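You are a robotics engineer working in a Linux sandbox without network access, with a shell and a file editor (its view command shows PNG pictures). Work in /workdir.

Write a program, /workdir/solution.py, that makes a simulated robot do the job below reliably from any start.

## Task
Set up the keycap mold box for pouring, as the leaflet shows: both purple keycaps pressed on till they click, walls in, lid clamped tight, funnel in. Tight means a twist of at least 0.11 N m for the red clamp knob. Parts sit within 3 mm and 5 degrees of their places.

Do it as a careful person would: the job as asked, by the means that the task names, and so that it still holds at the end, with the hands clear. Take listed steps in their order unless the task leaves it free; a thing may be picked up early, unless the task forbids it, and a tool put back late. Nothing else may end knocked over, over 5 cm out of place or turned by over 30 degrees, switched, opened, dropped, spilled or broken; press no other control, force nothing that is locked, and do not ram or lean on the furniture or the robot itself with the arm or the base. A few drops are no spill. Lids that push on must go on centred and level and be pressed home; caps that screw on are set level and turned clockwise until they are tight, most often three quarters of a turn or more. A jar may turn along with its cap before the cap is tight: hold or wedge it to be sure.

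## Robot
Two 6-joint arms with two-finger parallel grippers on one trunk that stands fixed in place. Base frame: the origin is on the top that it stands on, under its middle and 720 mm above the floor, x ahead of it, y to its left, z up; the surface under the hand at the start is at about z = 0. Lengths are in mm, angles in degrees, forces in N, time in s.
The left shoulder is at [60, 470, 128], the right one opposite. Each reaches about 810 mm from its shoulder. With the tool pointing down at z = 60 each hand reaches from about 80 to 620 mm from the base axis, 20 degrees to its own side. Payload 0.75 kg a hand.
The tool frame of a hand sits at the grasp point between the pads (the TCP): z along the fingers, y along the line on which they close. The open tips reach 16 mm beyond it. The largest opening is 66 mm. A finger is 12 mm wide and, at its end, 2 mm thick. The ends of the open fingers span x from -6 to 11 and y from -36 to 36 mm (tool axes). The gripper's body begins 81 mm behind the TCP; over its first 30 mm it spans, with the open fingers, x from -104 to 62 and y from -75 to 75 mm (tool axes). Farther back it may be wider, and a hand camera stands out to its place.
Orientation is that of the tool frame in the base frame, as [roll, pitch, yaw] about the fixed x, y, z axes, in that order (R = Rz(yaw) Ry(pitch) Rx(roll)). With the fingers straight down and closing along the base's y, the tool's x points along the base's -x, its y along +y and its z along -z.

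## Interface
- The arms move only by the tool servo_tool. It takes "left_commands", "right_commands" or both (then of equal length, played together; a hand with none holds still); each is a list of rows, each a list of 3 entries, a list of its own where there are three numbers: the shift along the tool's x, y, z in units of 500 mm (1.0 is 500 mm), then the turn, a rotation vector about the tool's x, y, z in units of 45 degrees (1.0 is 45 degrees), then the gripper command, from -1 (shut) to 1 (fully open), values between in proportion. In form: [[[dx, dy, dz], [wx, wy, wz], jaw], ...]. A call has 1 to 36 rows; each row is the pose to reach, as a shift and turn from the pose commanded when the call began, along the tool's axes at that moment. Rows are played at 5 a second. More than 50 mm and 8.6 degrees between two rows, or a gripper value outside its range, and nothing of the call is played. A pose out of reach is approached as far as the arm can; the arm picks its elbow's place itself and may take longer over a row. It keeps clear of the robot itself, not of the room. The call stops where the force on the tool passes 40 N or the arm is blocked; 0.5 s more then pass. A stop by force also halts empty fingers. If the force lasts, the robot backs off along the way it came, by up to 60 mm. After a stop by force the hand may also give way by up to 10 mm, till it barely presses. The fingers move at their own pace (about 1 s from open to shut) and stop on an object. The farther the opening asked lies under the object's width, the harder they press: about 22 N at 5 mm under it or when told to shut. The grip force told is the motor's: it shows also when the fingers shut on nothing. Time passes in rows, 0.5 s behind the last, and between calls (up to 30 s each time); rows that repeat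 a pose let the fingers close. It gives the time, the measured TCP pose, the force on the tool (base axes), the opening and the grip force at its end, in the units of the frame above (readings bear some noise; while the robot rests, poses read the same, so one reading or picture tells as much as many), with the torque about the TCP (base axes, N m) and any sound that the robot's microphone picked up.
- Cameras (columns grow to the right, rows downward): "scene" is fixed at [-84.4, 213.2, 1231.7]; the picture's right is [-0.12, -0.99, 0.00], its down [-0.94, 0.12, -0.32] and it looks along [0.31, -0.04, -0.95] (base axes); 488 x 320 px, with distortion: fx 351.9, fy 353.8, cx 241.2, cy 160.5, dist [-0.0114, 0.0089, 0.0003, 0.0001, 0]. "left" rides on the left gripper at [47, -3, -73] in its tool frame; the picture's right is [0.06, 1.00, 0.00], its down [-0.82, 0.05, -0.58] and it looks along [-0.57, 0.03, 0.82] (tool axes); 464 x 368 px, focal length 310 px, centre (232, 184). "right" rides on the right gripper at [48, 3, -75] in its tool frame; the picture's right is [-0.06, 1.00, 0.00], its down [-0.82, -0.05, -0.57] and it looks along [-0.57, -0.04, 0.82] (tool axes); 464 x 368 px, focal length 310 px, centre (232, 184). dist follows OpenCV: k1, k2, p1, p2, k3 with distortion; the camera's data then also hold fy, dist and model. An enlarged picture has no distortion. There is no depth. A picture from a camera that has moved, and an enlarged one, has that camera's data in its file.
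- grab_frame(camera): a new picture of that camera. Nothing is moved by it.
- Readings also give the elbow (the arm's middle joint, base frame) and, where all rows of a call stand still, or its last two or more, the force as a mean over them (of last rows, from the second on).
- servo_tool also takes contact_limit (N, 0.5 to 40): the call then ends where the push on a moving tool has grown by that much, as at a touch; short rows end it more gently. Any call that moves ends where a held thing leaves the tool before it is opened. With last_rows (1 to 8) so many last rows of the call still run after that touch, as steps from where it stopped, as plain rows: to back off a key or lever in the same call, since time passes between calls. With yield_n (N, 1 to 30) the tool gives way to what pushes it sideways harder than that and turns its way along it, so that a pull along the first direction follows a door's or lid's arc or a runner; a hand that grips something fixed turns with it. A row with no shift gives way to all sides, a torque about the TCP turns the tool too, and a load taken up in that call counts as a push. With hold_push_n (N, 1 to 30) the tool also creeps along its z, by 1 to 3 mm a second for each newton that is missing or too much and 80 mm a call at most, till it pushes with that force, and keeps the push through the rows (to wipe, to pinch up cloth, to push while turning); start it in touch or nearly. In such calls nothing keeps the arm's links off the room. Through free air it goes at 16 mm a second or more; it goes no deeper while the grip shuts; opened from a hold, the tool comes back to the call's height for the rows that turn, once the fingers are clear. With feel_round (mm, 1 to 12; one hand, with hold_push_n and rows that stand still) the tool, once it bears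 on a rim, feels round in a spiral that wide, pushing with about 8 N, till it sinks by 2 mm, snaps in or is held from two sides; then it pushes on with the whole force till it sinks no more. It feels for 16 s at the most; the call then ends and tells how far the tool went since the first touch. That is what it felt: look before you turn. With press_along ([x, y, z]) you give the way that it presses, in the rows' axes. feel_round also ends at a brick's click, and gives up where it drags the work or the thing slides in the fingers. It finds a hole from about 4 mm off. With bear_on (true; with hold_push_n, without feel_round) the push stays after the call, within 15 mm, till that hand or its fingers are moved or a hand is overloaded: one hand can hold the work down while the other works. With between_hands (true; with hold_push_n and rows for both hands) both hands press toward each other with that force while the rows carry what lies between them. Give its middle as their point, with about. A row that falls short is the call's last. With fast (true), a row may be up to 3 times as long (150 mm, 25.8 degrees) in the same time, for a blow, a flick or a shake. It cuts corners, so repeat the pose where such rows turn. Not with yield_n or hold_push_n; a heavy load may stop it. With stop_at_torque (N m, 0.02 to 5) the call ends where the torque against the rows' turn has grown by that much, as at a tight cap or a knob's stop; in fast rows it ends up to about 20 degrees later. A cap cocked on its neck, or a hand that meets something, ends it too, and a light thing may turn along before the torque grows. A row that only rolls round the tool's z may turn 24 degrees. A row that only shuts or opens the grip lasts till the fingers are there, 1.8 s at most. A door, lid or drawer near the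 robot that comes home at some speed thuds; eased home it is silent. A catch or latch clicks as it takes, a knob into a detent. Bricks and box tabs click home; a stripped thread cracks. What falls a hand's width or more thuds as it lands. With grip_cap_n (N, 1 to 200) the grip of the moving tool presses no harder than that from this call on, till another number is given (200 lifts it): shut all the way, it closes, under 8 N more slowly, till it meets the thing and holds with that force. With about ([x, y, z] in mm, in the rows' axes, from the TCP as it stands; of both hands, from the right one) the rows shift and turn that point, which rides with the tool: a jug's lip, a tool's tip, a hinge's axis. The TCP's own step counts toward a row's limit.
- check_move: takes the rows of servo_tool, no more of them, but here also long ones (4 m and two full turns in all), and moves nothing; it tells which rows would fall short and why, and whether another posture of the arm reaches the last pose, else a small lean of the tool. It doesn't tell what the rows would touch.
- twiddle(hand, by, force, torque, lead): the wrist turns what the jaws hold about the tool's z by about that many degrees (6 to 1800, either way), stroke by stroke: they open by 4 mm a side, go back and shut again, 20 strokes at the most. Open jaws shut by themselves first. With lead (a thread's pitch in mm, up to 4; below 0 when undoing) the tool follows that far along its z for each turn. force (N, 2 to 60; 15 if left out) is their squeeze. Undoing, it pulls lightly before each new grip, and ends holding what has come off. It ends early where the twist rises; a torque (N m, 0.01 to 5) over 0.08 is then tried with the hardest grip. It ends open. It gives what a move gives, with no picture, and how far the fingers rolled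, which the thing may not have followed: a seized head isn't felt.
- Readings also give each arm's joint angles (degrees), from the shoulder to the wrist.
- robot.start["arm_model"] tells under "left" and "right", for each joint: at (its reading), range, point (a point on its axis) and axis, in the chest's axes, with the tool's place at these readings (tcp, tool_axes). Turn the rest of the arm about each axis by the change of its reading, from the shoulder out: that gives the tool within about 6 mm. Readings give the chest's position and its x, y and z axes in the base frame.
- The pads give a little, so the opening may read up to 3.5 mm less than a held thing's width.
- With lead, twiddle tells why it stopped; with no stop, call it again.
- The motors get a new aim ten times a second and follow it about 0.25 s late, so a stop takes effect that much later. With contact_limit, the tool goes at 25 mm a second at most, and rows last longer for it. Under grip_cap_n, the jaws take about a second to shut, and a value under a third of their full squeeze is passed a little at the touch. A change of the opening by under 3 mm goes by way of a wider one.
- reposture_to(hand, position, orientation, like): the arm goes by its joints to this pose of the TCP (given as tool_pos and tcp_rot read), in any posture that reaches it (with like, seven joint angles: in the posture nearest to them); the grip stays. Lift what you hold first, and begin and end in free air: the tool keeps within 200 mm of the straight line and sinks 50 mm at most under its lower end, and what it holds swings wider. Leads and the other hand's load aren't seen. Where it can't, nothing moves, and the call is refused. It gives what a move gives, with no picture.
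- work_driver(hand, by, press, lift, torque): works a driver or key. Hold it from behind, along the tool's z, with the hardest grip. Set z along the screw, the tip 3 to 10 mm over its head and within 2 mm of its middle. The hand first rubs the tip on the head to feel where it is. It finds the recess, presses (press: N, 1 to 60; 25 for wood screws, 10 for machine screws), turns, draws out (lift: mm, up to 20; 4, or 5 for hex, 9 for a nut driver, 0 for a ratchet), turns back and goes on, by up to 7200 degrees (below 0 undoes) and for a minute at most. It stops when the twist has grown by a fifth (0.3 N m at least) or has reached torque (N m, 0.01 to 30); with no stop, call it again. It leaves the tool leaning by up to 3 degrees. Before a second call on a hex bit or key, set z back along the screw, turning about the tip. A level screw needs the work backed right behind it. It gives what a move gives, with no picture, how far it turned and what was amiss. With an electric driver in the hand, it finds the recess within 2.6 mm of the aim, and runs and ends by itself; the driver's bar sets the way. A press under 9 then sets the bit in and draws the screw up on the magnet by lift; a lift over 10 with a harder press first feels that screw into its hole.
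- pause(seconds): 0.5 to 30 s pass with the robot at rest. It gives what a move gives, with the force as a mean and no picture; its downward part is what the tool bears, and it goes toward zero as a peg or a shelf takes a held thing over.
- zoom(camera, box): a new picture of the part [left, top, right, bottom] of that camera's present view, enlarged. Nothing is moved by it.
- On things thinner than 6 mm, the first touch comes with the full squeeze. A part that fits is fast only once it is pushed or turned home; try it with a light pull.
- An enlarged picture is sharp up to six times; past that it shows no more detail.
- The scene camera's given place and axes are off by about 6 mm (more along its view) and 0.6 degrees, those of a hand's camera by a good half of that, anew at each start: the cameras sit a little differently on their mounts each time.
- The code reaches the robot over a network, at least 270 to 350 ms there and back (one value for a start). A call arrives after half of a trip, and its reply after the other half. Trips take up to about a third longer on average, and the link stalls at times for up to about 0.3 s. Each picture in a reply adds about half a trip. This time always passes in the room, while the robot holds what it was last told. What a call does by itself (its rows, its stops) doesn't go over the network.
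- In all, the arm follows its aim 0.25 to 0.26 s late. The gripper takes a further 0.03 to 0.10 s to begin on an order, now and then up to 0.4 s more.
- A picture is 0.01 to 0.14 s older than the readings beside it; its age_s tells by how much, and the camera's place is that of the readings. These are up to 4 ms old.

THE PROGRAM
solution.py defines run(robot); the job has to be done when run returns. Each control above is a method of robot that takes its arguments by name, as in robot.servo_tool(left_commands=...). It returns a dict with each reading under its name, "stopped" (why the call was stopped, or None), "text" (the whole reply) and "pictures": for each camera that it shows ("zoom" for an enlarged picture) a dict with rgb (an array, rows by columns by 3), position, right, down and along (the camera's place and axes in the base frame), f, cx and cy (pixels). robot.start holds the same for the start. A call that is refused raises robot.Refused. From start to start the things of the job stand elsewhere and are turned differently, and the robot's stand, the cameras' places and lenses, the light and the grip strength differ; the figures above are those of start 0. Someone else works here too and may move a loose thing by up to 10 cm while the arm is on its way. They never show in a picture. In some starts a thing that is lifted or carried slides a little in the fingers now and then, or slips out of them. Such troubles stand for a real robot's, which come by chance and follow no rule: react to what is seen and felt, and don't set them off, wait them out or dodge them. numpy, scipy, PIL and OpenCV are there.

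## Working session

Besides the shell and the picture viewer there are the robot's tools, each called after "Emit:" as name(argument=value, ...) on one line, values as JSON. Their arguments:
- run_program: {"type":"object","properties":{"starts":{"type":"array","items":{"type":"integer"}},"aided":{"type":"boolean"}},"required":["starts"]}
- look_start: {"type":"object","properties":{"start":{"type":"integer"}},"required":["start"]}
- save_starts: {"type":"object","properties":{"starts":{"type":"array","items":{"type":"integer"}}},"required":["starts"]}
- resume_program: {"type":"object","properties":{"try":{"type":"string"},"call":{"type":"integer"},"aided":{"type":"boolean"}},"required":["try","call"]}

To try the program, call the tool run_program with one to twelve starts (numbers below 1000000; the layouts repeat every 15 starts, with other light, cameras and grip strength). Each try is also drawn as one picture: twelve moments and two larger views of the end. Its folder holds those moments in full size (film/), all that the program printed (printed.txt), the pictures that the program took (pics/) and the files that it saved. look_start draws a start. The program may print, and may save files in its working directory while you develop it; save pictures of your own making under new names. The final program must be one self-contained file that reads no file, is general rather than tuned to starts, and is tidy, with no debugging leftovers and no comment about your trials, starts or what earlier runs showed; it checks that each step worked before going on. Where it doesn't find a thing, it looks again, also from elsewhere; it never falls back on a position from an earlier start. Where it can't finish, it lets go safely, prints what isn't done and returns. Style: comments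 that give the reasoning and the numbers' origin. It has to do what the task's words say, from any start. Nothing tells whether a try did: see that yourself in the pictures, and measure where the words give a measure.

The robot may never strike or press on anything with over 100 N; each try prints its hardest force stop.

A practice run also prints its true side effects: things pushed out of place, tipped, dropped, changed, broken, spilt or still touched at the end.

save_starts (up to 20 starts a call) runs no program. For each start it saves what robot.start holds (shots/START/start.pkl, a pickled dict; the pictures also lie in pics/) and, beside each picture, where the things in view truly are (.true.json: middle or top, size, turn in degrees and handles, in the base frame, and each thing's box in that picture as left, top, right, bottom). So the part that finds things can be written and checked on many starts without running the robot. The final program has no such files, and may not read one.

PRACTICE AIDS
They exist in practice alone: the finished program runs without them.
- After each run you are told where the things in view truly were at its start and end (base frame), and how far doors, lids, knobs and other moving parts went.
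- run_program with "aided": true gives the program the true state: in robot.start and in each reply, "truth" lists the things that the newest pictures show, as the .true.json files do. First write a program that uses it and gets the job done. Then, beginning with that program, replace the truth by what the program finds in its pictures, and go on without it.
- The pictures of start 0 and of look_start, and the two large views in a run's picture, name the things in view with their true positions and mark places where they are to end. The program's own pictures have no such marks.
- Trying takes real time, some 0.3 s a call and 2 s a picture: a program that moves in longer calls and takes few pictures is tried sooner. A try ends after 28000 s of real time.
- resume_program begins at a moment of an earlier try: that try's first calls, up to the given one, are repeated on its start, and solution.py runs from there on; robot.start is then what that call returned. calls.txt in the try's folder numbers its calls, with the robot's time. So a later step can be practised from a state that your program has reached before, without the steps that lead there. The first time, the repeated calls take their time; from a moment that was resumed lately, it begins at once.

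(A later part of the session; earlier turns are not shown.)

```bash
cd /workdir/dev; cat p7_bench.py
```

```text
# ======================================================================================
# The bench: what stands where, and moving the arms clear of it
# ======================================================================================

WORK_AREA = np.array([[-20, -420], [600, 640]])     # the table top between the arms, as far as they reach
CLEAR_HEIGHT = 90.0                                 # above the studs and above everything that lies about


class Thing:
    """Something on the bench or in the fingers. Its anchor is its pose when that was best known."""

    def __init__(self, shape, T, kind=None, score=1.0):
        self.shape, self.pose, self.anchor, self.kind, self.score = shape, T, T, kind, score

    @property
    def solid(self):
        return self.shape, self.pose

    @property
    def middle(self):
        return apply(self.pose, self.kind.middle if self.kind else (0, 0, 20))

    @property
    def corners(self):
        return apply(self.pose, self.shape.corners)


# A gauge as an arm saw it: its pose in the tool's frame, and the root of that pose's inverse covariance.
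Sighting = collections.namedtuple("Sighting", "arm thing joints seen root")


def in_work_area(point):
    return bool(np.all((point[:2] > WORK_AREA[0]) & (point[:2] < WORK_AREA[1])))


def far_apart(features, first, count):
    """The indices of up to `count` rows that differ as much as they can, beginning with a given one."""
    chosen = [int(first)]
    while len(chosen) < min(count, len(features)):
        chosen.append(int(np.argmax(np.linalg.norm(features[:, None] - features[chosen], axis=2).min(1))))
    return chosen


def scene_picture(robot):
    """The scene camera's view of the work area, put together from tiles enlarged three times."""
    whole = robot.grab_frame(camera="scene")["pictures"]["scene"]
    coarse = Picture(whole)
    outline = coarse.project([(x, y, z) for x in WORK_AREA[:, 0] for y in WORK_AREA[:, 1] for z in (0, 100)]
                             + [(520, 500, 270)])
    low, high = np.clip([outline.min(0), outline.max(0)], 0, coarse.size - 1).astype(int)
    tile, size = coarse.size / 3, tuple(int(n) for n in 3 * (high - low))
    centre = 3 * (np.array([whole["cx"], whole["cy"]]) - low)
    plain = cv2.resize(coarse.rgb[low[1]:high[1], low[0]:high[0]], size).astype(np.float32)
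    canvas = plain.copy()
    counts = np.ceil((high - low) / tile - 0.05).astype(int)
    for corner in itertools.product(*(np.linspace(low[a], max(high[a] - tile[a], low[a]), counts[a]) for a in (0, 1))):
        corner = np.minimum(corner, coarse.size - tile)
        part = robot.zoom(camera="scene", box=np.r_[corner, corner + tile].tolist())["pictures"]["zoom"]
        ratio = 3 * whole["f"] / part["f"]
        warp = np.c_[ratio * np.eye(2), centre - 0.5 - ratio * (np.array([part["cx"], part["cy"]]) - 0.5)]
        image = cv2.warpAffine(part["rgb"][:, :, :3], warp, size, flags=cv2.INTER_CUBIC, borderMode=cv2.BORDER_REPLICATE)
        covered = cv2.dilate(cv2.warpAffine(np.ones(part["rgb"].shape[:2], np.uint8), warp, size), np.ones((7, 7))) > 0
        # Each tile has its own exposure; the plain picture gives a common one.
        canvas[covered] = image[covered] * np.median((plain[covered].sum(1) + 1) / (image[covered].sum(1) + 1.0))
    return Picture(dict(whole, rgb=np.clip(canvas, 0, 255).astype(np.uint8), f=3 * whole["f"], cx=centre[0], cy=centre[1]))


def parking(arm, eye):
    """The pose, drawn in over its own side, in which an arm hides the least of the bench from the scene camera."""
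    bench = np.array(list(itertools.product(range(60, 521, 20), range(-330, 431, 20), [10])))
    x, y, _ = arm.chain.shoulder
    poses = [shift(x, y, 300) @ turn(EZ, outward * np.sign(y)) @ shift(x=reach) @ turn(EY, 180)
             for reach in (190, 260, 335) for outward in (55, 30, 80)]
    return min(poses, key=lambda T: arm.chain.bulk(arm.solve(T)).hides(bench, eye).sum())


class Bench:
    def __init__(self, robot):
        self.robot = robot
        self.arms = [Arm(robot, side) for side in ("left", "right")]
        self.parkings = {arm: parking(arm, np.array(robot.start["pictures"]["scene"]["position"])) for arm in self.arms}
        self.trunk = Thing(trunk_shape(), np.eye(4))
        self.leaflet = self.board = self.mold = None        # the mold is the base with all that is on it
        self.loose = []
        self.fitted = []                    # (kind, place) of the parts on the mold
        self.mirages = []                   # the parts that the scene camera showed and a hand's did not
        self.scene_error = np.eye(4)

    # ---------------------------------------------------------------- room to move

    def things(self, without=None):
        return [thing for thing in [self.trunk, self.leaflet, self.board, self.mold] + self.loose
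                if thing is not None and thing is not without]

    def clearance(self, T, opening, without=None, load=None):
        """How far (up to 40 mm) the hand at a pose, with what it carries, is from everything."""
        near = apply(T, finger_points(round(opening)))
        if load is not None:
            near = np.vstack([near, apply(T, load.corners)])
        body = apply(T, BODY_POINTS)
        things = self.things(without)
        corners = apply(inv(T), np.vstack([thing.corners for thing in things]))
        gap = min(near[:, 2].min(), body[:, 2].min() - 2, hand_shape(round(opening)).distance(corners))
        for thing in things:
            back = inv(thing.pose)
            # The body's points are 15 mm apart, and the leaflet's place is known only roughly.
            spare = 15 if thing is self.leaflet else 0
            gap = min(gap, thing.shape.distance(apply(back, near), 40 + spare) - spare,
                      thing.shape.distance(apply(back, body), 46 + spare) - 6 - spare)
        return gap

    def inside_board(self, points):
        """How far points are inside the board's outline; below zero they are over the table."""
        return np.min(BOARD_HALF - np.abs(apply(inv(self.board.pose), points)[..., :2]), axis=-1)

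    def ground(self, point):
        """The height of what lies under a point: the table, the board or the mold."""
        heights = np.arange(0, 75, 0.5)
        column = apply(inv(self.mold.pose), np.c_[np.tile(point[:2], (len(heights), 1)), heights])
        return max((heights * (self.mold.shape.gaps(column) < 0.2)).max(), BOARD_TOP * (self.inside_board(point) > 0))

    def on_rails(self, thing):
        return thing.kind is LID and norm(apply(inv(self.board.pose), thing.middle)[:2] - RAILS) < 40

    def height(self, thing):
        """How far a thing seems to float above the table or the board."""
        corners = thing.corners
        points = np.vstack([a + (corners - a) * share for a in corners[:8] for share in np.linspace(0.1, 1, 10)])
        return (points[:, 2] - BOARD_TOP * (self.inside_board(points) > 0)).min() - thing.shape.corners[:, 2].min()

    def travel(self, arm, T):
        """Bring the hand to a pose above the things, lifting the arm on the way as far as it needs."""
        start, goal = arm.joints, arm.solve(T)
        count = int(np.ceil(max(np.abs(goal - start).max() / 7, apart(arm.pose, T)[0] / 36, 1)))
        best = None
        for lift in (0, 4, 8, 14, 22, 32):
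            raised = np.array([0, -lift, 0, 0, lift * (max(start[4], goal[4]) + lift < 120), 0])
            steps = int(np.ceil(lift / 4))
            path = [*np.linspace(start, start + raised, steps + 1), *np.linspace(start + raised, goal + raised, count + 1)[1:],
                    *np.linspace(goal + raised, goal, steps + 1)[1:]]
            poses = [arm.chain.forward(q + arm.offsets) for q in path]
            gaps = [min(self.clearance(P, arm.jaw, load=arm.load), P[2, 3] - 60) for P in poses]
            margin = min(gaps) - min(gaps[0] - 2, gaps[-1] - 2, 20)
            if best is None or margin > best[0]:
                best = margin, path
            if margin > 0:
                break
        if best[0] < 0: note("tight travel", best[0])
        arm.follow(best[1][1:])
        if apart(arm.pose, T)[0] > 25:
            raise Trouble(f"the {arm.side} arm didn't get where it was sent")

    def park(self, arm):
        if apart(arm.pose, self.parkings[arm])[0] > 30:
            self.travel(arm, self.parkings[arm])

    def use(self, arm):
        """Make room for an arm by parking the other."""
        for other in self.arms:
            if other is not arm:
                self.park(other)

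    def viewpoints(self, arm, target, distance):
        """Poses, clear of everything, in which the hand's camera has a point just above the fingertips."""
        sight = arm.mount[:3, :3] @ arm.frame.ray((arm.frame.centre[0], 95))
        poses = []
        for yaw, (pitch, roll) in itertools.product(range(0, 360, 30), ((0, 0), (-22, 12), (-22, -12), (18, 0), (-35, 0))):
            T = turn(EZ, yaw) @ turn(EY, 180 + pitch) @ turn(EX, roll)
            T = shift(*(target - apply(T, arm.mount[:3, 3] + distance * sight))) @ T
            if arm.room(T) > 2 and T[2, 3] > CLEAR_HEIGHT + TIP_Z and self.clearance(T, OPEN, load=arm.load) > 25:
                poses.append(T)
        return poses

    # ---------------------------------------------------------------- looking

    def overview(self):
        """The scene camera's picture, with both arms out of the way."""
        for arm in self.arms:
            self.park(arm)
        picture = scene_picture(self.robot)
        picture.camera = self.scene_error @ picture.camera
        picture.blockers = [self.trunk.solid] + [(arm.chain.bulk(arm.joints), np.eye(4)) for arm in self.arms]
        return picture

    def views(self, point, count, distance=215):
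        """Pictures of a point from up to `count` sides, the steepest first, by the arm that gets round it best."""
        arm, poses = max(((arm, self.viewpoints(arm, point, distance)) for arm in self.arms),
                         key=lambda choice: len(choice[1]))
        eyes = np.array([(T @ arm.mount)[:3, 3] for T in poses])
        for index in far_apart(eyes, eyes[:, 2].argmax(), count) if poses else ():
            self.use(arm)
            arm.jaw = OPEN if arm.load is None else 0
            self.travel(arm, poses[index])
            yield arm.look()

    def survey(self):
        """Find what the scene camera shows. Its place is only roughly known, so all is 20 mm off at worst."""
        def seek(shape, around, *where):
            found = search(shape, picture, around, *where)
            return Thing(shape, picture.slide(found.pose, around[2, 3]), score=found.score)

        picture = self.overview()
        facing = turn(EZ, -90)      # the leaflet and the board stand so that the robot can read them
        self.leaflet = seek(leaflet_shape(), shift(520, 450, 0) @ facing, (130, 230), range(-24, 25, 3), 8)
        self.board = seek(board_shape(), shift(290, 100, 0) @ facing, (130, 230), range(-18, 19, 2), 8)
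        self.board.pose = flat(self.board.pose)
        self.mold = seek(base_shape(), shift(240, 80, 6), (220, 280), range(0, 180, 6), 6)
        self.loose = []
        for kind in KINDS:
            if not self.notice(kind, picture) and kind is LID:      # an arm may hide it; its rails are the first place to look
                self.loose.append(Thing(LID.shape, self.board.pose @ shift(*RAILS, RAIL_TOP), LID, 0.0))
        note("survey", [round(t.score, 2) for t in self.things()[1:4]], [(t.kind.name, round(t.score, 2), round(tilt(t.pose))) for t in self.loose])
        show(picture, [t.solid for t in self.things()[1:]], "scene")

    def spot_lid(self, picture):
        """The lid is as white as the table, so only its edges tell. It is sought on its rails first."""
        anywhere = ((shift(*picture.on_level(picture.size / 2, BOARD_TOP)), (130, 130)) if picture.arm
                    else (shift(280, 60, BOARD_TOP), (220, 360)))
        for around, *where in ((self.board.pose @ shift(*RAILS, RAIL_TOP), (24, 24), range(-15, 16, 5), 3),
                               (*anywhere, range(0, 180, 5), 6)):
            found = search(LID.shape, picture, around, *where, [self.mold.solid])
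            found = found._replace(pose=picture.slide(found.pose, around[2, 3]))
            # The mold's plate and walls are as long as the lid, and so look like it.
            if found.score > 0.6 and found.count > 200 and norm((found.pose - self.mold.pose)[:2, 3]) > 60:
                return [found]
        return []

    def notice(self, kind, picture):
        """Enter the loose parts of one kind that a picture shows, and return them."""
        def level_at(pixel):
            for level in self.mold.pose[2, 3] + np.array([LID_TOP, LID_LEVEL, PLATE_TOP]):
                if abs(self.ground(picture.on_level(pixel, level + 5)) - level) < 4.5:
                    return level
            return BOARD_TOP / 2

        # The leaflet has pictures of the parts, and parts that are in their places are not loose.
        ignored = [self.leaflet.solid] + [(kind.shape, self.mold.pose @ shift(z=height) @ place)
                                          for other, place in self.fitted if other is kind for height in (0, kind.seat)]
        fits = self.spot_lid(picture) if kind is LID else spot(kind, picture, level_at, [self.mold.solid], ignored)
        close = picture.arm is not None
        seen = [Thing(kind.shape, found.pose, kind, found.score) for found in fits if found.score > (0.25 if close else 0.12)]
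        seen = [new for new in seen if in_work_area(new.middle)
                and (close or all(old.kind is not kind or norm(old.middle - new.middle) > 20 for old in self.mirages))]
        self.loose = [old for old in self.loose if old.kind is not kind
                      or all(norm(old.middle - new.middle) > 28 for new in seen)] + seen
        return seen

    def settle(self, thing, picture, reach):
        """Refine a loose part's pose. A picture tells depth and tilt poorly, so resting on something is preferred."""
        def refined(start, spread):
            return fit(kind.shape, start, picture, reach, spread, kind.paint, [self.mold.solid])

        kind = thing.kind
        free = refined(thing.pose, (6, 6, 6, 12, 12, 12))
        middle = apply(free.pose, kind.middle)
        pixel, choices = picture.project(middle), [(free.score - 0.1, free)]
        note("  free", round(free.score, 2), free.count, d6(free.pose, thing.pose), "tilt", tilt(free.pose), "z", free.pose[2, 3])
        ground = self.ground(middle)
        levels = {ground} | ({0, BOARD_TOP} if abs(self.inside_board(middle)) < 12 else set())
        for level in [RAIL_TOP] if self.on_rails(thing) else levels:
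            found = refined(on_ray(kind, kind.levelled(free.pose), picture, pixel, level), (6, 6, 0.4, 0.2, 0.2, 8))
            choices.append((found.score + 0.03 * (level == ground), found))
            note("  level", level, round(found.score, 2), d6(found.pose, thing.pose), "z", found.pose[2, 3])
        gap = self.height(Thing(kind.shape, free.pose))
        if abs(gap) < 9:        # it may lean on the board's edge
            start = shift(*(picture.on_level(pixel, middle[2] - gap) - middle)) @ free.pose
            found = refined(start, (6, 6, 0.4, 6, 6, 8))
            choices.append((found.score - 0.07, found))
            note("  leaning", round(found.score, 2), d6(found.pose, thing.pose), "tilt", tilt(found.pose))
        best = max(choices, key=lambda choice: choice[0])[1]
        thing.pose, thing.score = best.pose, best.score

    def locate(self, thing, picture, others=()):
        """Fit the mold or the lid anew in a hand's picture. Tells whether it was found."""
        def slid(T):
            """Pushed about, it keeps its height and tilt, which one picture tells poorly."""
            start = pose((swing(T[:3, 2], thing.anchor[:3, 2]) @ T)[:3, :3], picture.slide(T, thing.anchor[2, 3])[:3, 3])
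            return fit(thing.shape, start, picture, 4, (4, 4, 1, 0.4, 0.4, 2), others=others)

        best, free = slid(thing.pose), track(thing.shape, thing.pose, picture, others)
        if free.score > best.score + 0.05:
            best = best_of([best, slid(free.pose)])
        note("  located", round(best.score, 2), best.count, d6(best.pose, thing.pose), "free", round(free.score, 2), d6(free.pose, best.pose) if free.score > best.score + 0.05 else "")
        if free.score > max(best.score + 0.08, 0.7) and best_of([best, free]) is free:
            best, thing.anchor = free, free.pose
        show(picture, [(thing.shape, best.pose), *others], f"located {best.score:.2f}")
        if best.score > 0.55:
            thing.pose = best.pose
        return best.score > 0.55

    def seek_mold(self):
        """Find the mold anew after it has been moved. The smallest turn keeps its two ends apart."""
        picture = self.overview()
        found = search(self.mold.shape, picture, self.mold.anchor, (170, 170), range(-90, 90, 6), 6)
        note("mold sought", round(found.score, 2), d6(found.pose, self.mold.pose))
        self.mold.pose = picture.slide(found.pose, self.mold.anchor[2, 3])
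        if not any(self.locate(self.mold, picture) for picture in self.views(self.mold.middle, 3)):
            raise Trouble("the mold is not to be seen")

    # ---------------------------------------------------------------- calibrating

    def sightings(self, arm, gauges):
        """See the gauges in postures that differ as much as they can: six of the handier one, two of the other."""
        rounds = [(thing, max((self.viewpoints(arm, thing.middle, distance) for distance in (215, 290)),
                              key=lambda poses: min(len(poses), 24))) for thing in gauges]
        for (thing, poses), count in zip(sorted(rounds, key=lambda one: -min(len(one[1]), 24)), (6, 2)):
            if not poses:
                continue
            joints = np.array([arm.solve(T) for T in poses]) * [1, 1, 1, 2, 2, 0.5]
            chosen = far_apart(joints, np.argmin(np.abs(joints[:, 3]) + np.abs(joints[:, 5])), count)
            for number, index in enumerate(chosen[:1] + sorted(chosen[1:], key=lambda i: joints[i, 5])):
                self.travel(arm, poses[index])
                picture = arm.look_at(thing.corners, 70 if number < 2 else 12)
                found = fit(thing.shape, track(thing.shape, thing.pose, picture).pose, picture, 2)
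                note("  view", arm.side, thing is self.mold, round(found.score, 2), found.count, d6(found.pose, thing.pose))
                show(picture, [(thing.shape, found.pose)], "gauge")
                if found.score > 0.62:
                    # No picture is trusted to better than 0.3 mm and 0.2 degrees.
                    spread = np.linalg.inv(found.weight) + np.diag(np.r_[[0.3] * 3, np.radians([0.2] * 3)] ** 2)
                    thing.pose = found.pose
                    yield Sighting(arm, thing, arm.joints, inv(arm.pose) @ found.pose,
                                   np.linalg.cholesky(np.linalg.inv(spread)).T)

    def solve_offsets(self, sightings):
        """Find the joints' offsets with which all sightings show each gauge at one place, resting where it should.

        Gives how far each sighting is off, as a multiple of what is to be expected.
        """
        usual = np.array([0.8, 0.6, 0.6, 1.0, 1.0, 3.0])      # degrees, from the task's 2 to 6 at the fingers
        guesses = {one.thing: one.thing.pose for one in sightings}
        levels = [RAIL_TOP if self.on_rails(thing) else T[2, 3] - self.height(thing) for thing, T in guesses.items()]

        def misses(x):
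            x = x.reshape(-1, 6)
            for arm, offsets in zip(self.arms, x):
                arm.offsets = offsets.copy()
            for (thing, T), step in zip(guesses.items(), x[2:]):
                thing.pose = nudge(T, step * [1, 1, 1, 0.01, 0.01, 0.01])
            return np.concatenate([root @ difference(arm.chain.forward(q + arm.offsets) @ seen, thing.pose)
                                   for arm, thing, q, seen, root in sightings] + list(x[:2] / usual)
                                  + [[(thing.pose[2, 3] - level) / 0.7 for thing, level in zip(guesses, levels)]])

        start = np.concatenate([arm.offsets for arm in self.arms] + [np.zeros(6 * len(guesses))])
        left = misses(least_squares(misses, start).x)[:6 * len(sightings)]
        return np.sqrt(np.mean(left.reshape(-1, 6) ** 2, axis=1))

    def calibrate(self):
        """Find the errors of both arms and of the scene camera from pictures of the mold and the lid."""
        gauges = [self.mold] + [thing for thing in self.loose if thing.kind is LID]
        surveyed = {thing: thing.pose for thing in self.things(self.trunk)}
        sightings = []
        for arm in reversed(self.arms):
            self.use(arm)
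            for sighting in self.sightings(arm, gauges):
                sightings.append(sighting)
                self.solve_offsets(sightings)
            # A wrong fit, or a gauge that someone has moved, stands out from the rest.
            while sightings and (misfits := self.solve_offsets(sightings)).max() > 3.5:
                note("  dropped", misfits)
                del sightings[misfits.argmax()]
            if sum(one.arm is arm for one in sightings) < 4:
                raise Trouble(f"the {arm.side} arm's pictures don't agree")
            # The gauges' shift tells the scene camera's error for all things, unless they have been moved.
            seen = {one.thing for one in sightings}
            errors = [error for thing in seen if norm(error := (thing.pose - surveyed[thing])[:2, 3]) < 28]
            self.scene_error = shift(*np.mean(errors or [(0, 0)], axis=0))
            for thing, T in surveyed.items():
                thing.pose = thing.anchor = thing.pose if thing in seen else self.scene_error @ T
            note("calibrated", arm.side, misfits, [a.offsets for a in self.arms], [(t.pose[:3, 3], round(tilt(t.pose), 1)) for t in gauges], errors)

    def get_ready(self):
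        """Calibrate the cameras and the arms, and find the things."""
        self.scene_error = np.eye(4)
        for arm in self.arms:
            arm.offsets = np.zeros(6)
            # The black fingers don't show against something dark; the arm is then moved to bare table.
            if not arm.find_mount(arm.look()):
                note("mount doubtful", arm.side)
                self.park(arm)
                arm.find_mount(arm.look())
        self.survey()
        self.calibrate()
```

```bash
cd /workdir/dev; cat p8_job.py p6_arm.py
```

```text
# ======================================================================================
# Planning how a part gets to its place
# ======================================================================================

Plan = collections.namedtuple("Plan", "cost arm grasp pick opening")
RELEASE = 6.0       # how much wider than a part the fingers open to let go of it
KNOB_OPENING = 37.0
# Ways to get the fingers round a part, for ever tighter spots: the room on each side of the part, how far
# the fingertips may stop short by coming to rest on something, their least gap to others, and the cost.
SQUEEZES = [(7.5, 0, 1.2, 0), (4.5, 0, 1.2, 1.5), (2.8, 0, 1.2, 4), (2.8, 0, -0.5, 8), (3.5, 3.8, 0, 10)]


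def above(T, low):
    """T raised so far that `low`, the height of its load's lowest point, clears everything."""
    return shift(z=max(CLEAR_HEIGHT - low, 25)) @ T


def drawn_back(T):
    """The tool drawn back along its fingers till their tips clear everything."""
    return T @ shift(z=-np.clip((CLEAR_HEIGHT + TIP_Z - T[2, 3]) / max(-T[2, 2], 0.6), 50, 110))


def strain(arm, poses, least=0):
    """What it costs an arm to take these poses: nothing with joints to spare, no end out of reach."""
    room = np.inf
    for T in poses:
        room = min(room, arm.room(T))
        if room < least:
            return np.inf
    return max(12 - room, 0) / 6 + abs(arm.solve(poses[0])[5]) / 300


def points_down(T):
    """Whether the fingers are at most 56 degrees from straight down, with the jaws about level."""
    return T[2, 2] < -0.56 and abs(T[2, 1]) < 0.55


class Planner(Bench):
    def __init__(self, robot):
        super().__init__(robot)
        self.failed = []        # the poses of empty hands at which taking a part went wrong
        self.ways = None        # the detours of the part in work; they take minutes to find

    def setbacks(self, T):
        """How often it went wrong at this spot with the camera on this side. Something may hide the part from there."""
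        return sum(T[:3, 0] @ F[:3, 0] > 0.3 and norm(apply(inv(F), T[:3, 3])[:2]) < 30 for F in self.failed)

    def pick_options(self, arm, thing, grasp, without):
        """The cheapest way for an arm to take a thing in one grasp: cost, tool pose, opening."""
        options = []
        for T in filter(points_down, (thing.pose @ twin @ grasp.pose for twin in thing.kind.twins)):
            cost = strain(arm, [T, drawn_back(T), shift(z=60) @ T]) + abs(T[2, 1]) * 6
            if cost < np.inf:
                options.append((cost + np.abs(arm.solve(T) - arm.joints)[3:].max() / 200 + 6 * self.setbacks(T), T))
        best = np.inf, None, None
        sunk = np.clip(-self.height(thing), 0, 5) if options else 0
        options.sort(key=lambda option: option[0])
        for (cost, T), (spare, give, gap, price) in itertools.product(options, SQUEEZES):
            cost, opening, P = cost + price, min(grasp.width + 2 * spare, OPEN), shift(z=sunk + give) @ T
            if cost < best[0] and all(self.clearance(P @ shift(z=-back), opening, without) > gap for back in (0, 8, 30, 80)):
                cost += max(6 - self.clearance(shift(z=4) @ P, opening, without), 0) / 2
                if cost < best[0]:
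                    best = cost, T, opening
        return best

    def place_options(self, arm, kind, held, width, target, without=None, lenient=0.0):
        """The cheapest way to bring a held part (its pose in the tool's frame) to a target: cost, twin.

        A part is never held just as planned, so once it is held the margins are cut by `lenient` mm.
        """
        best = np.inf, None
        opening, low = min(width + RELEASE, OPEN), apply(target, kind.shape.corners)[:, 2].min()
        for twin in kind.twins:
            T = target @ twin @ inv(held)
            path = [T, above(T, low), shift(z=kind.entry + 25) @ T, drawn_back(T)]
            cost = strain(arm, path, -5 if lenient else 0) + abs(T[2, 1]) * 6 if points_down(T) else np.inf
            if (cost < best[0] and self.clearance(T, width, without) > 1.5 - lenient
                    and all(self.clearance(P, opening, without) > -0.5 - lenient for P in path)):
                cost += max(4 - self.clearance(shift(z=3) @ T, opening, without), 0) / 2
                if cost < best[0]:
                    best = cost, twin
        return best

    def stations(self, thing):
        """Poses in which a part may be set down: on free spots near it, near the mold and between the arms."""
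        kind = thing.kind
        # The spots lie on the board and on the table in front of it and behind it.
        points = apply(self.board.pose, list(itertools.product(range(-260, 261, 20), range(-180, 181, 20), [0])))
        points = points[points[:, 0] > 110]
        inside = self.inside_board(points)
        points[:, 2] = BOARD_TOP * (inside > 0)
        gaps = [other.shape.gaps(apply(inv(other.pose), points + 9 * EZ))
                for other in self.things(thing) if other is not self.board]
        on_racks = self.board.shape.gaps(apply(inv(self.board.pose), points + 9 * EZ)) < 1
        gaps.append(np.linalg.norm(points[:, None] - points[on_racks], axis=2).min(1, initial=200) + 10)
        room = np.min(gaps + [np.abs(inside) + 25], axis=0) - kind.radius
        free = points[room > min(35, room.max() - 10)]
        spots = {np.linalg.norm(free - near, axis=1).argmin() for near in (thing.middle, self.mold.middle, (280, 0, 0))}
        # The hand tilts through only 90 degrees near the table, but a squat part that is let go aslant falls upright.
        rests = kind.rests + [Rest(turn(EX, 24), 360)] * (kind in (KEYCAP, KNOB))
        return [Thing(kind.shape, kind.resting(attitude, free[spot]), kind)
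                for spot in spots for rest in rests for attitude in kind.attitudes(rest, 30)]

    def holds(self, kind):
        return list(itertools.product(self.arms, sorted(kind.grasps, key=lambda grasp: grasp.cost)))

    def finishing_cost(self, arm, grasp, thing, place):
        if not grasp.direct:
            return np.inf
        return self.place_options(arm, thing.kind, inv(grasp.pose), grasp.width, self.mold.pose @ place, thing)[0]

    def detours(self, thing, place):
        """Ways by stations, worked out back from the place.

        Gives the stations, what it costs to go on from each, and what it costs to go on from each hold.
        """
        if self.ways is None:
            stations, holds = self.stations(thing), self.holds(thing.kind)
            links = np.array([[self.pick_options(arm, station, grasp, thing)[0] + grasp.cost for arm, grasp in holds]
                              for station in stations])
            onward = np.array([self.finishing_cost(arm, grasp, thing, place) for arm, grasp in holds])
            for _ in range(4):
                leaving = (links + onward).min(1) + 10
                onward = np.minimum(onward, (links + leaving[:, None]).min(0))
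            self.ways = stations, leaving, onward
        return self.ways

    def plan(self, thing, place, present=None):
        """How to take a part so that it gets to its place at the least cost, or None. A change of arms costs extra."""
        holds = self.holds(thing.kind)

        def cheapest(onward):
            best = Plan(np.inf, None, None, None, None)
            for index, (arm, grasp) in enumerate(holds):
                cost = grasp.cost + 2.5 * (present not in (None, arm))
                if cost < best.cost and (cost := cost + onward(index)) < best.cost:
                    taking, T, opening = self.pick_options(arm, thing, grasp, thing)
                    if cost + taking < best.cost:
                        best = Plan(cost + taking, arm, grasp, T, opening)
            return best if best.arm else None

        return (cheapest(lambda index: self.finishing_cost(*holds[index], thing, place))
                or cheapest(self.detours(thing, place)[2].__getitem__))

    def station_for(self, arm, place):
        """Where to set down the held part so that it gets on best; failing that, where it was taken."""
        load, best = arm.load, (np.inf, arm.source)
        stations, leaving, _ = self.detours(Thing(load.shape, arm.pose @ load.pose, load.kind), place)
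        for cost, station in sorted(zip(np.minimum(leaving, 100), stations), key=lambda way: way[0]):
            if cost < best[0]:
                putting, twin = self.place_options(arm, load.kind, load.pose, arm.grasp.width, station.pose, lenient=3)
                if cost + putting < best[0]:
                    best = cost + putting, station.pose @ twin
        return best[1]

    def roll_range(self, arm, T):
        """The widest range of the wrist's roll, in steps of 5 degrees, that keeps the hand at a knob clear."""
        def clear(roll):
            P = arm.rolled(T, roll)
            return all(arm.room(Q) > 0 and self.clearance(Q, KNOB_OPENING, self.mold) > 4 for Q in (P, drawn_back(P)))

        runs = [list(rolls) for free, rolls in itertools.groupby(range(-160, 161, 5), clear) if free]
        return max(runs, key=len, default=[])


# A joint rests short of its aim: by its sag under the arm's weight, and by its slack against its
# last motion, from friction. Degrees, from comparing aims with readings after free moves; the
# shoulder's figures hold at 400 mm of reach and grow with it.
SAG = np.array([0.0, -0.95, -0.42, 0.0, 0.0, 0.05])
SLACK = np.array([0.18, 0.66, 0.42, 0.18, 0.24, 0.2])


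class Trouble(Exception):
    """A step went wrong; the text says how."""


class Arm:
    """One arm and its camera. Poses are true ones: the readings with the joints' offsets added."""

    def __init__(self, robot, side):
        self.robot, self.side = robot, side
        self.chain = Chain(robot.start["arm_model"][side], robot.start["chest position"])
        self.offsets = np.zeros(6)
        self.read(robot.start)
        self.aim = self.joints + self.lag(self.joints)      # what the motors are believed to have been told last
        self.goal = self.pose               # where that aim was meant to bring the tool
        self.jaw = OPEN
        self.load = None                    # the part in the fingers, with its pose in the tool's frame
        self.grasp = self.source = None     # the grasp in which it was taken, and its pose before that
        self.clicked = False                # whether the microphone has picked up a click
        self.given_mount = inv(self.pose) @ given_camera(robot.start["pictures"][side])
        self.mount = self.given_mount
        self.frame = Picture(robot.start["pictures"][side], np.eye(4))

    def read(self, reply):
        rotation = Rotation.from_euler("xyz", reply[self.side + "_tcp_rot"], degrees=True).as_matrix()
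        self.joints = self.chain.inverse(pose(rotation, reply[self.side + "_tool_pos"]))
        self.opening = reply[self.side + "_gripper_width"]
        self.reply = reply

    @property
    def pose(self):
        return self.chain.forward(self.joints + self.offsets)

    def solve(self, T):
        return self.chain.inverse(T) - self.offsets

    def rolled(self, T, roll):
        """A pose turned about the tool's axis, so that the wrist's roll has a given angle."""
        return self.chain.forward(np.r_[self.solve(T)[:5], roll] + self.offsets)

    def room(self, T):
        """How many degrees the joints have to spare at a pose; below zero it is out of reach."""
        q = self.solve(T)
        return min((q - LOWEST).min(), (HIGHEST - q).min())

    def play(self, aims, **options):
        """Send joint aims as rows, within the rows' limits. Tells whether all were played."""
        poses = [self.chain.forward(self.aim)]
        for aim in aims:
            poses += line(poses[-1], self.chain.forward(aim), 48, 8.2)
        for first in range(0, len(poses) - 1, 36):
            if not self.send([inv(poses[first]) @ T for T in poses[first + 1:first + 37]], **options):
                return False
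        self.aim = aims[-1]
        return True

    def send(self, steps, **options):
        """Play poses, given from the one last commanded, as one call. Tells whether all were played."""
        jaw = float(np.clip(2 * self.jaw / OPEN - 1, -1, 1))
        rows = [[(T[:3, 3] / 500).tolist(), (np.degrees(rotvec(T)) / 45).tolist(), jaw] for T in steps]
        self.read(self.robot.servo_tool(**{self.side + "_commands": rows}, **options))
        self.clicked |= any(word in str(self.reply.get("heard")) for word in ("snap", "click"))
        if self.reply.get("heard"): note("HEARD", self.reply["heard"])
        if self.reply["stopped"]:
            note("STOP", self.reply["stopped"])
            self.aim, self.goal = self.joints + self.lag(self.joints), self.pose
        return not self.reply["stopped"]

    def roll(self, degrees, rate, **options):
        """Turn the wrist alone, clockwise seen from behind, by `rate` degrees a row. Tells whether it got through."""
        while abs(degrees) > 0.1:
            part = np.clip(degrees, -min(170, 35 * rate), min(170, 35 * rate))
            angles = np.linspace(0, part, int(np.ceil(abs(part) / rate)) + 1)[1:]
            if not self.send([turn(EZ, a) for a in angles], **options):
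                return False
            self.aim, self.goal = self.aim - np.r_[np.zeros(5), part], self.pose
            degrees -= part
        return True

    @property
    def twist(self):
        """The torque (N m) against a clockwise roll, with the wrist's own friction."""
        return -float(self.pose[:3, 2] @ self.reply[self.side + "_torque"])

    @property
    def push(self):
        """The force (N) with which the hand presses down, with the joints' friction."""
        return self.reply[self.side + "_wrist_force"][2]

    def lag(self, q, way=0):
        """How far past q to aim for the joints to come to q, moving this way (each from -1 to 1)."""
        reach = self.chain.upper * np.sin(np.radians(q[1] + self.chain.kink)) + self.chain.fore * np.sin(np.radians(q[1] + q[2]))
        return (SAG + SLACK * way) * np.array([1, max(reach, 200) / 400, 1, 1, 1, 1])

    def play_freely(self, aims):
        if not self.play(aims):
            raise Trouble(f"the {self.side} arm was stopped on its way ({self.reply['stopped']})")

    def follow(self, path):
        """Go through joint positions in free air, aiming past each by what the joints fall short."""
        ways = np.clip(np.diff([self.joints] + list(path), axis=0) / 0.2, -1, 1)
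        aims = [q + self.lag(q, way) for q, way in zip(path, ways)]
        self.play_freely(aims + aims[-1:])
        # The robot doesn't tell its aim, but in free air that lies within the slack of the reading.
        self.aim = np.clip(self.aim, *(self.joints + self.lag(self.joints, way) for way in (-1, 1)))
        self.goal = self.pose

    def move(self, T, step=30.0):
        """Go straight to a pose in free air, `step` mm a row."""
        self.follow([self.solve(P) for P in line(self.pose, T, step)])

    def approach(self, T, back, stay=False):
        """Come to a pose exactly, from `back` (a vector) before it.

        Friction makes small reversals unpredictable, so every joint comes from one side, in ever
        shorter steps, and each step is corrected by what the one before fell short. If the hand is to
        go on from there, each joint arrives the way that it will go on. If it is to stay, the pull
        against friction is taken off, or it would creep on as the fingers work.
        """
        goal = self.solve(T)
        lead = self.solve(shift(*back) @ T) - goal
        trend = lead if stay else goal - self.solve(shift(*(-2 * back)) @ T)
        side = np.where(trend > [0, SLACK[1], 0, 0, 0, 0], 1, -1)       # in doubt, the shoulder comes from above
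        lead = side * np.maximum(side * lead, 3 * SLACK)
        self.move(self.chain.forward(goal + lead + self.offsets))
        bias = self.lag(goal, -side)
        for share in (0.55, 0.27, 0.1, 0.0):
            self.play_freely([goal + share * lead + bias] * 2)
            bias = bias + 0.8 * (goal + share * lead - self.joints)
        if stay:
            self.play_freely([self.aim + self.lag(goal) - self.lag(goal, -side)])
        self.goal = T

    def go_on(self, *goals, step=2.0):
        """Go on from the last exact goal through others, with the same allowance for the joints' lag.

        On what is in its way the tool presses with 1 to 3.4 N for each mm that it stays short.
        """
        bias = self.aim - self.solve(self.goal)
        aims = [self.solve(P) + bias for A, B in zip((self.goal,) + goals, goals) for P in line(A, B, step)]
        self.goal = goals[-1]
        self.play_freely(aims + aims[-1:])

    def set_jaw(self, width):
        """Open or shut the fingers, and give them the second that this takes."""
        self.jaw = width
        self.play_freely([self.aim] * 5)

    def look(self, box=None):
        """A picture from the hand's camera, or an enlarged one of a part of its view."""
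        if box is None:
            data = self.robot.grab_frame(camera=self.side)["pictures"][self.side]
        else:
            data = self.robot.zoom(camera=self.side, box=[float(v) for v in box])["pictures"]["zoom"]
        # The picture carries the camera's place by the readings, so these are fresh as well.
        self.joints = self.chain.inverse(given_camera(data) @ inv(self.given_mount))
        picture = Picture(data, self.pose @ self.mount)
        picture.arm, picture.blockers = self, [(hand_shape(round(min(self.opening, OPEN))), self.pose)]
        return picture

    def look_at(self, points, margin=20):
        """A picture enlarged so far that these points just fill it, four times at the most."""
        pixels = np.clip(self.frame.project(apply(inv(self.pose @ self.mount), points)), 0, self.frame.size)
        low, high = pixels.min(0) - margin, pixels.max(0) + margin
        half = self.frame.size * np.clip(np.max((high - low) / self.frame.size), 0.25, 1) / 2
        middle = np.clip((low + high) / 2, half, self.frame.size - half)
        return self.look(np.r_[middle - half, middle + half] if half[0] < 0.45 * self.frame.size[0] else None)

    def find_mount(self, picture):
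        """Find where the camera truly sits on the hand, from a picture of the open fingers. Tells whether surely."""
        picture.camera, picture.blockers = self.given_mount, []
        starts = [shift(*(self.given_mount[:3, 2] * depth + EY * across))
                  for depth in (-10, 0, 10) for across in (-3, 3)]
        best = best_of(fit(hand_shape(OPEN), start, picture, 6, (6, 6, 10, 1, 1, 1)) for start in starts)
        self.mount = inv(best.pose) @ self.given_mount
        note("mount", self.side, round(best.score, 2), d6(self.mount, self.given_mount))
        return best.score > 0.8
```

```bash
cd /workdir/dev; cat p4_fit.py p4b_find.py
```

```text
# ======================================================================================
# Pictures, and fitting a shape's edges to them
# ======================================================================================


class Picture:
    """A picture with its camera's pose (x right, y down, z along the view) and lens."""

    def __init__(self, data, camera=None):
        self.rgb = np.ascontiguousarray(data["rgb"][:, :, :3])
        self.f = float(data["f"])
        # The given centre counts from the picture's corner, array indices from a pixel's middle.
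        self.centre = np.array([data["cx"], data["cy"]], float) - 0.5
        self.size = np.array(self.rgb.shape[1::-1])
        self.camera = given_camera(data) if camera is None else camera
        self.arm = None                     # the arm whose camera took it
        self.blockers = []                  # (shape, pose) of the robot's parts that may stand in front
        self.smooth = cv2.GaussianBlur(self.rgb.astype(np.float32), (0, 0), 0.8)

    @property
    def eye(self):
        return self.camera[:3, 3]

    def seen_from(self, frame):
        """The same picture, with its camera and blockers given in another frame."""
        other = copy.copy(self)
        other.camera = inv(frame) @ self.camera
        other.blockers = [(shape, inv(frame) @ T) for shape, T in self.blockers]
        return other

    def project(self, points):
        c = apply(inv(self.camera), points)
        return c[..., :2] / np.maximum(c[..., 2:], 1.0) * self.f + self.centre

    def ray(self, pixel):
        pixel = np.asarray(pixel, float)
        flat = (pixel - self.centre) / self.f
        return unit(np.concatenate([flat, np.ones_like(flat[..., :1])], -1)) @ self.camera[:3, :3].T

    def on_level(self, pixel, z):
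        """Where the ray through a pixel meets the height z."""
        ray = self.ray(pixel)
        return self.eye + ray * (z - self.eye[2]) / np.minimum(ray[..., 2:], -1e-3)

    def slide(self, T, z):
        """A pose shifted along the line of sight, which the picture hardly tells, to the height z."""
        return pose(T[:3, :3], self.on_level(self.project(T[:3, 3]), z))

    def scale(self, point):
        """Pixels per mm at a point."""
        return self.f / max((np.asarray(point) - self.eye) @ self.camera[:3, 2], 1.0)

    def shows(self, points, border=2, others=()):
        """Which points are inside the frame and not behind the fingers or the other things."""
        points = np.atleast_2d(points)
        pixels = self.project(points)
        seen = np.all((pixels > border) & (pixels < self.size - 1 - border), axis=1)
        for shape, T, margin in [(s, T, 0.7) for s, T in self.blockers] + [(s, T, 0.3) for s, T in others]:
            back = inv(T)
            seen[seen] = ~shape.hides(apply(back, points[seen]), apply(back, self.eye), margin)
        return seen

    def silhouette(self, things, window=None):
        """Which pixels the solids of these (shape, pose) cover, in a window (left, top, right, bottom)."""
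        left, top, right, bottom = (0, 0, *self.size) if window is None else window
        mask = np.zeros((bottom - top, right - left), np.uint8)
        for shape, T in things:
            for hull in shape.hulls:
                pixels = np.clip(self.project(apply(T, hull)) - (left, top), -3e4, 3e4)
                cv2.fillConvexPoly(mask, cv2.convexHull(np.round(8 * pixels).astype(np.int32)), 1, shift=3)
        return mask > 0

    def colours(self, pixels):
        xy = np.asarray(pixels, np.float32)
        flat = xy.reshape(len(xy), -1, 2)
        found = cv2.remap(self.smooth, flat, None, cv2.INTER_LINEAR, borderMode=cv2.BORDER_REPLICATE)
        return found.reshape(xy.shape[:-1] + (3,))


def given_camera(data):
    axes = np.c_[data["right"], data["down"], data["along"]]
    return pose(Rotation.from_matrix(axes).as_matrix(), data["position"])


Paint = collections.namedtuple("Paint", "hue span saturation")


def paint_score(colours, paint):
    """From 0 to 1, how well colours match a paint. Brightness is left out, as the light differs."""
    red, green, blue = np.moveaxis(np.asarray(colours, np.float32), -1, 0)
    high, low = np.maximum(np.maximum(red, green), blue), np.minimum(np.minimum(red, green), blue)
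    hue = np.degrees(np.arctan2(3 ** 0.5 * (green - blue), 2 * red - green - blue))
    return (np.clip(2 - np.abs(wrap(hue - paint.hue)) / paint.span, 0, 1)
            * np.clip(((high - low) / (high + 10) - paint.saturation) / 0.15 + 0.5, 0, 1))


Edges = collections.namedtuple("Edges", "places pixels across tones rim grazed")


def visible_edges(shape, T, picture, others=(), plain=False):
    """The shape's edge points that the picture shows, with their pixels and the outward way across them.

    On a thing of one plain colour, an edge with more of the thing behind it counts as an inner one.
    """
    eye = apply(inv(T), picture.eye)
    places, tangents, outs, tones, rim, grazed = shape.outline(eye)
    keep = picture.shows(apply(T, places), others=others)
    keep[keep] = ~shape.hides(places[keep] + 0.05 * outs[keep], eye)
    places, tangents, outs, tones, rim, grazed = (column[keep] for column in (places, tangents, outs, tones, rim, grazed))
    if plain:
        rim = rim & ~shape.hides(2 * (places + 0.6 * outs) - eye, eye)
    pixels = picture.project(apply(T, places))
    along = unit(picture.project(apply(T, places + 0.1 * tangents)) - pixels)
    across = np.c_[-along[:, 1], along[:, 0]]
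    outward = picture.project(apply(T, places + 0.1 * outs)) - pixels
    across *= np.where(np.sum(across * outward, 1) < 0, -1, 1)[:, None]
    return Edges(places, pixels, across, tones, rim, grazed)


def edge_candidates(picture, edges, reach, paint, count=4):
    """The clearest steps of colour on a line across each edge point: offsets (px) and merits."""
    _, pixels, across, tones, rim, grazed = edges
    reach = int(np.ceil(reach)) + 1
    offsets = np.arange(-reach - 1, reach + 2)
    along = np.c_[-across[:, 1], across[:, 0]]
    line = pixels[:, None] + offsets[None, :, None] * across[:, None]
    colours = sum(picture.colours(line + k * along[:, None]) for k in (-1.2, 0, 1.2)) / 3
    change = (colours[:, 2:] - colours[:, :-2]) / 2
    strength = np.linalg.norm(change, axis=2)
    # Steps are judged against the local brightness, so that black on dark grey counts too.
    contrast = strength / (25 + colours[:, 1:-1].mean(2))
    merit = np.clip((contrast - 0.012) / 0.08, 0, 1) ** 0.7
    merit *= np.where(change.sum(2) * tones[:, None] > 0, 0.15, 1.0)
    if paint is not None:
        # On the outline of a coloured part its colour has to end; a shadow's edge is no good. But
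        # the parts are glossy: at a grazing angle a face mirrors the bench and loses its colour.
        own = np.pad(paint_score(colours, paint), ((0, 0), (2, 2)), "edge")
        inside, outside = own[:, :-6], own[:, 6:]
        ends = np.maximum(2 * (inside - outside), 0.5 * grazed[:, None] * (1 - outside))
        merit *= np.clip(np.where(rim[:, None], ends, 0.6 * np.maximum(inside, outside)), 0.05, 1)
    left, middle, right = strength[:, :-2], strength[:, 1:-1], strength[:, 2:]
    merit = np.where((middle > left) & (middle >= right), merit[:, 1:-1], 0)
    exact = offsets[2:-2] + 0.5 * (left - right) / np.minimum(left - 2 * middle + right, -1e-6)
    best = np.argsort(-merit, axis=1)[:, :count]
    merit = np.take_along_axis(merit, best, 1)
    return np.where(merit > 0, np.take_along_axis(exact, best, 1), 1e3), merit


Fit = collections.namedtuple("Fit", "pose score count weight")


def best_of(fits):
    """The best fit. Of two that score alike, the one that explains more edges is the likelier."""
    return max(fits, key=lambda found: found.score * found.count ** 0.25)


def fit(shape, start, picture, reach, spread=(30, 30, 30, 20, 20, 20), paint=None, others=()):
    """Move a shape from `start` till its edges lie on those of the picture.

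    reach is how far off (mm) the edges may be at first. `spread` (mm and degrees, outer axes)
    tells how far the pose may be from `start`. The score is the share of edge points that found
    their edge, and `weight` is the inverse covariance of the pose.
    """
    T = start.copy()
    stiffness = np.diag(1 / np.r_[spread[:3], np.radians(spread[3:])] ** 2)
    scale = picture.scale(T[:3, 3])
    # An edge is found to about a pixel, but in an enlarged picture the shape's own errors show.
    tolerance = np.clip(shape.rough * scale, 1.3, 12 * shape.rough)
    last = max(2.5, tolerance)
    stages = [reach * scale * 0.55 ** k for k in range(12) if reach * scale * 0.55 ** k > last]
    for pixel_reach in np.minimum(stages + [last, last], 80):
        edges = visible_edges(shape, T, picture, others, paint is not None)
        places, pixels, across = edges[:3]
        if len(places) < 12:
            return Fit(T, 0.0, len(places), stiffness)
        offsets, merit = edge_candidates(picture, edges, pixel_reach, paint)
        # Neighbouring points err alike, so eight count as one. Inner edges are rounded and
        # shaded, so they count less than the outline.
        trust = np.where(edges.rim, 1.0, 0.4) / 8
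        for sigma in np.array([0.6, 0.5, 0.4, 0.3]) * pixel_reach:
            points = apply(T, places)
            now = picture.project(points)
            miss = offsets - np.sum((now - pixels) * across, 1)[:, None]
            belief = merit * np.exp(-0.5 * (miss / sigma) ** 2)
            belief /= belief.sum(1, keepdims=True) + 0.15
            depth = (points - picture.eye) @ picture.camera[:3, 2]
            flat = np.sum((now - picture.centre) * across, 1)
            slope = np.c_[picture.f * across, -flat] / depth[:, None] @ picture.camera[:3, :3].T
            J = np.c_[slope, np.cross(points - T[:3, 3], slope)]
            weight = stiffness + J.T @ (J * (trust * belief.sum(1))[:, None]) / sigma ** 2
            pull = stiffness @ difference(start, T) + J.T @ (trust * np.sum(belief * miss, 1)) / sigma ** 2
            T = nudge(T, np.linalg.solve(weight, pull))
    hits = np.any((np.abs(miss) < tolerance) & (merit > 0.15), axis=1)
    return Fit(T, float(trust @ hits / trust.sum()), len(places), weight)
# ======================================================================================
# Finding things whose place isn't known
# ======================================================================================


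def edge_maps(picture, blur):
    """For eight directions, where the picture has a clear edge across that direction, give or take `blur` px."""
    image = cv2.GaussianBlur(picture.smooth, (0, 0), max(0.25 * blur, 0.3))
    dx, dy = (cv2.Sobel(image, cv2.CV_32F, a, 1 - a, scale=1 / 8) for a in (1, 0))
    xx, xy, yy = (dx * dx).sum(2), (dx * dy).sum(2), (dy * dy).sum(2)
    direction = 0.5 * np.arctan2(2 * xy, xx - yy)
    contrast = np.sqrt(xx + yy) / (25 + image.mean(2)) * np.hypot(1, 0.3 * blur)
    merit = np.clip((contrast - 0.008) / 0.04, 0, 1)
    merit[cv2.dilate(picture.silhouette(picture.blockers).astype(np.uint8), np.ones((9, 9))) > 0] = 0
    size = 2 * int(0.6 * blur) + 1
    maps = []
    for k in range(8):
        near = cv2.dilate(merit * np.cos(direction - np.float32(k * np.pi / 8)) ** 16, np.ones((size, size)))
        near = cv2.GaussianBlur(near, (0, 0), 0.4 * blur)
        # In a cluttered part of the picture there are edges everywhere, so they tell less.
        maps.append(near - 0.6 * cv2.blur(near, (6 * size + 1,) * 2))
    return np.pad(np.array(maps), ((0, 0), (1, 1), (1, 1)))


def search(shape, picture, around, span, turns, step, others=(), tries=5):
    """Find a shape that stands up to `span` (x, y) from a pose, turned by one of `turns` about the vertical."""
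    centre = around[:3, 3]
    grid = np.array([(x, y, 0) for x in np.arange(-span[0], span[0] + 1, step)
                     for y in np.arange(-span[1], span[1] + 1, step)])
    maps = edge_maps(picture, max(step * picture.scale(centre), 2.0))
    moved = (grid @ picture.camera[:3, :3]).astype(np.float32)
    guesses = []
    for degrees in turns:
        T = nudge(around, np.r_[0, 0, 0, 0, 0, np.radians(degrees)])
        eye = apply(inv(T), picture.eye)
        places, tangents, outs, _, rim, _ = shape.outline(eye)
        keep = np.flatnonzero(~shape.hides(places + 0.05 * outs, eye) & (rim | (rim.mean() < 0.2)))
        keep = keep[::1 + len(keep) // 130]
        points = apply(T, places[keep])
        along = picture.project(apply(T, places[keep] + tangents[keep])) - picture.project(points)
        bins = np.round(np.arctan2(along[:, 0], -along[:, 1]) * 8 / np.pi).astype(int) % 8
        c = apply(inv(picture.camera), points).astype(np.float32)[None] + moved[:, None]
        pixels = c[..., :2] * (picture.f / np.maximum(c[..., 2:], 1)) + (picture.centre + 1.5).astype(np.float32)
        pixels = np.clip(pixels, 0, picture.size + 1).astype(np.int32)
        scores = maps[bins, pixels[..., 1], pixels[..., 0]].mean(1)
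        guesses += [(scores[i], shift(*grid[i]) @ T) for i in np.argsort(-scores)[:20]]
    starts = []
    for _, T in sorted(guesses, key=lambda guess: -guess[0]):
        if len(starts) < tries and all(apart(T, other)[0] > 2.5 * step or apart(T, other)[1] > 12 for other in starts):
            starts.append(T)
    return best_of(fit(shape, T, picture, 1.5 * step, spread=(15, 15, 8, 3, 3, 6), others=others) for T in starts)


def track(shape, T, picture, others=()):
    """Find the mold or the lid near a pose, or as far from it as someone may have moved it.

    Slid along its length, either still scores up to 0.7 by its long edges, so only a high score ends the search.
    """
    best = fit(shape, T, picture, 7, (8, 8, 8, 5, 5, 6), others=others)
    for enough, span, turns, step in ((0.9, 30, range(-12, 13, 4), 3), (0.75, 130, range(-90, 90, 5), 5)):
        if best.score < enough:
            best = best_of([best, search(shape, picture, T, (span, span), turns, step, others)])
    return best


def on_ray(kind, attitude, picture, pixel, level):
    """The pose of a part that rests in this attitude at a level, with its middle seen at a pixel."""
    T = kind.resting(attitude, level * EZ)
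    return shift(*picture.on_level(pixel, apply(T, kind.middle)[2])[:2]) @ T


def match_blob(kind, picture, blob, level, others):
    """The fit of a part to a blob of its colour, scored by its edges and by how well it covers the blob."""
    rows, columns = np.nonzero(blob)
    size = int(kind.radius * picture.scale(picture.on_level((columns[0], rows[0]), level)))
    left, top, right, bottom = window = np.clip(
        [columns.min() - size, rows.min() - size, columns.max() + size, rows.max() + size], 0, np.tile(picture.size, 2))
    free = ~picture.silhouette(picture.blockers, window)
    blob = cv2.morphologyEx(blob[top:bottom, left:right].astype(np.uint8), cv2.MORPH_CLOSE, np.ones((1 + size // 2,) * 2)) > 0

    def covered(T):
        return picture.silhouette([(kind.shape, T)], window) & free

    def centre(mask):
        return np.argwhere(mask).sum(0)[::-1] / max(mask.sum(), 1) + (left, top)

    def overlap(T):
        """Most parts stand upright, so other poses count a little less."""
        mask = covered(T)
        return (mask & blob).sum() / (mask | blob).sum() * np.interp(tilt(T), (8, 50), (1.0, 0.9))

    def centred(attitude):
        first = on_ray(kind, attitude, picture, centre(blob), level)
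        return on_ray(kind, attitude, picture, 2 * centre(blob) - centre(covered(first)), level)

    starts = []
    resting = [kind.attitudes(rest, 15) for rest in kind.rests]
    leaning = [attitude @ turn(axis, 22) for attitude in resting[0] for axis in (EX, -EX, EY, -EY)]     # on the board's edge
    for attitudes in resting + [leaning]:
        starts += sorted(((overlap(T), T) for T in map(centred, attitudes)), key=lambda start: -start[0])[:4]
    most = max(share for share, _ in starts)
    fits = [fit(kind.shape, T, picture, 0.15 * kind.radius + 1.5, (10, 10, 4, 8, 8, 15), kind.paint, others)
            for share, T in starts if share >= 0.75 * most]
    return best_of(found._replace(score=found.score * overlap(found.pose)) for found in fits)


def spot(kind, picture, level_at, others=(), ignored=()):
    """Find the parts of one kind by their colour and shape. Gives a list of fits.

    level_at tells how high a part seen at a pixel lies. What the `ignored` things cover is left out.
    """
    masked = cv2.dilate(picture.silhouette(ignored).astype(np.uint8), np.ones((7, 7))) > 0
    mask = (paint_score(picture.smooth, kind.paint) > 0.5) & ~picture.silhouette(picture.blockers) & ~masked
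    mask = cv2.morphologyEx(mask.astype(np.uint8), cv2.MORPH_OPEN, np.ones((2, 2)))
    count, labels, boxes, centres = cv2.connectedComponentsWithStats(mask)
    found = []
    for label in range(1, count):
        _, _, width, height, area = boxes[label]
        size = kind.radius * picture.scale(picture.on_level(centres[label], 15))
        left, top, right, bottom = np.maximum(np.r_[centres[label] - 5 * size, centres[label] + 5 * size], 0).astype(int)
        # A part covers 1 to 3 times its radius squared, and comes twice at the most. Far more of its
        # colour round it is cloth or the like; a blob far too small is a speck or a glint.
        if (size > 4 and area > 0.15 * size ** 2 and mask[top:bottom, left:right].sum() < 7.5 * size ** 2
                and 0.6 * size < max(width, height) < 3.5 * size):
            found.append(match_blob(kind, picture, labels == label, level_at(centres[label]), others))
    return found
```

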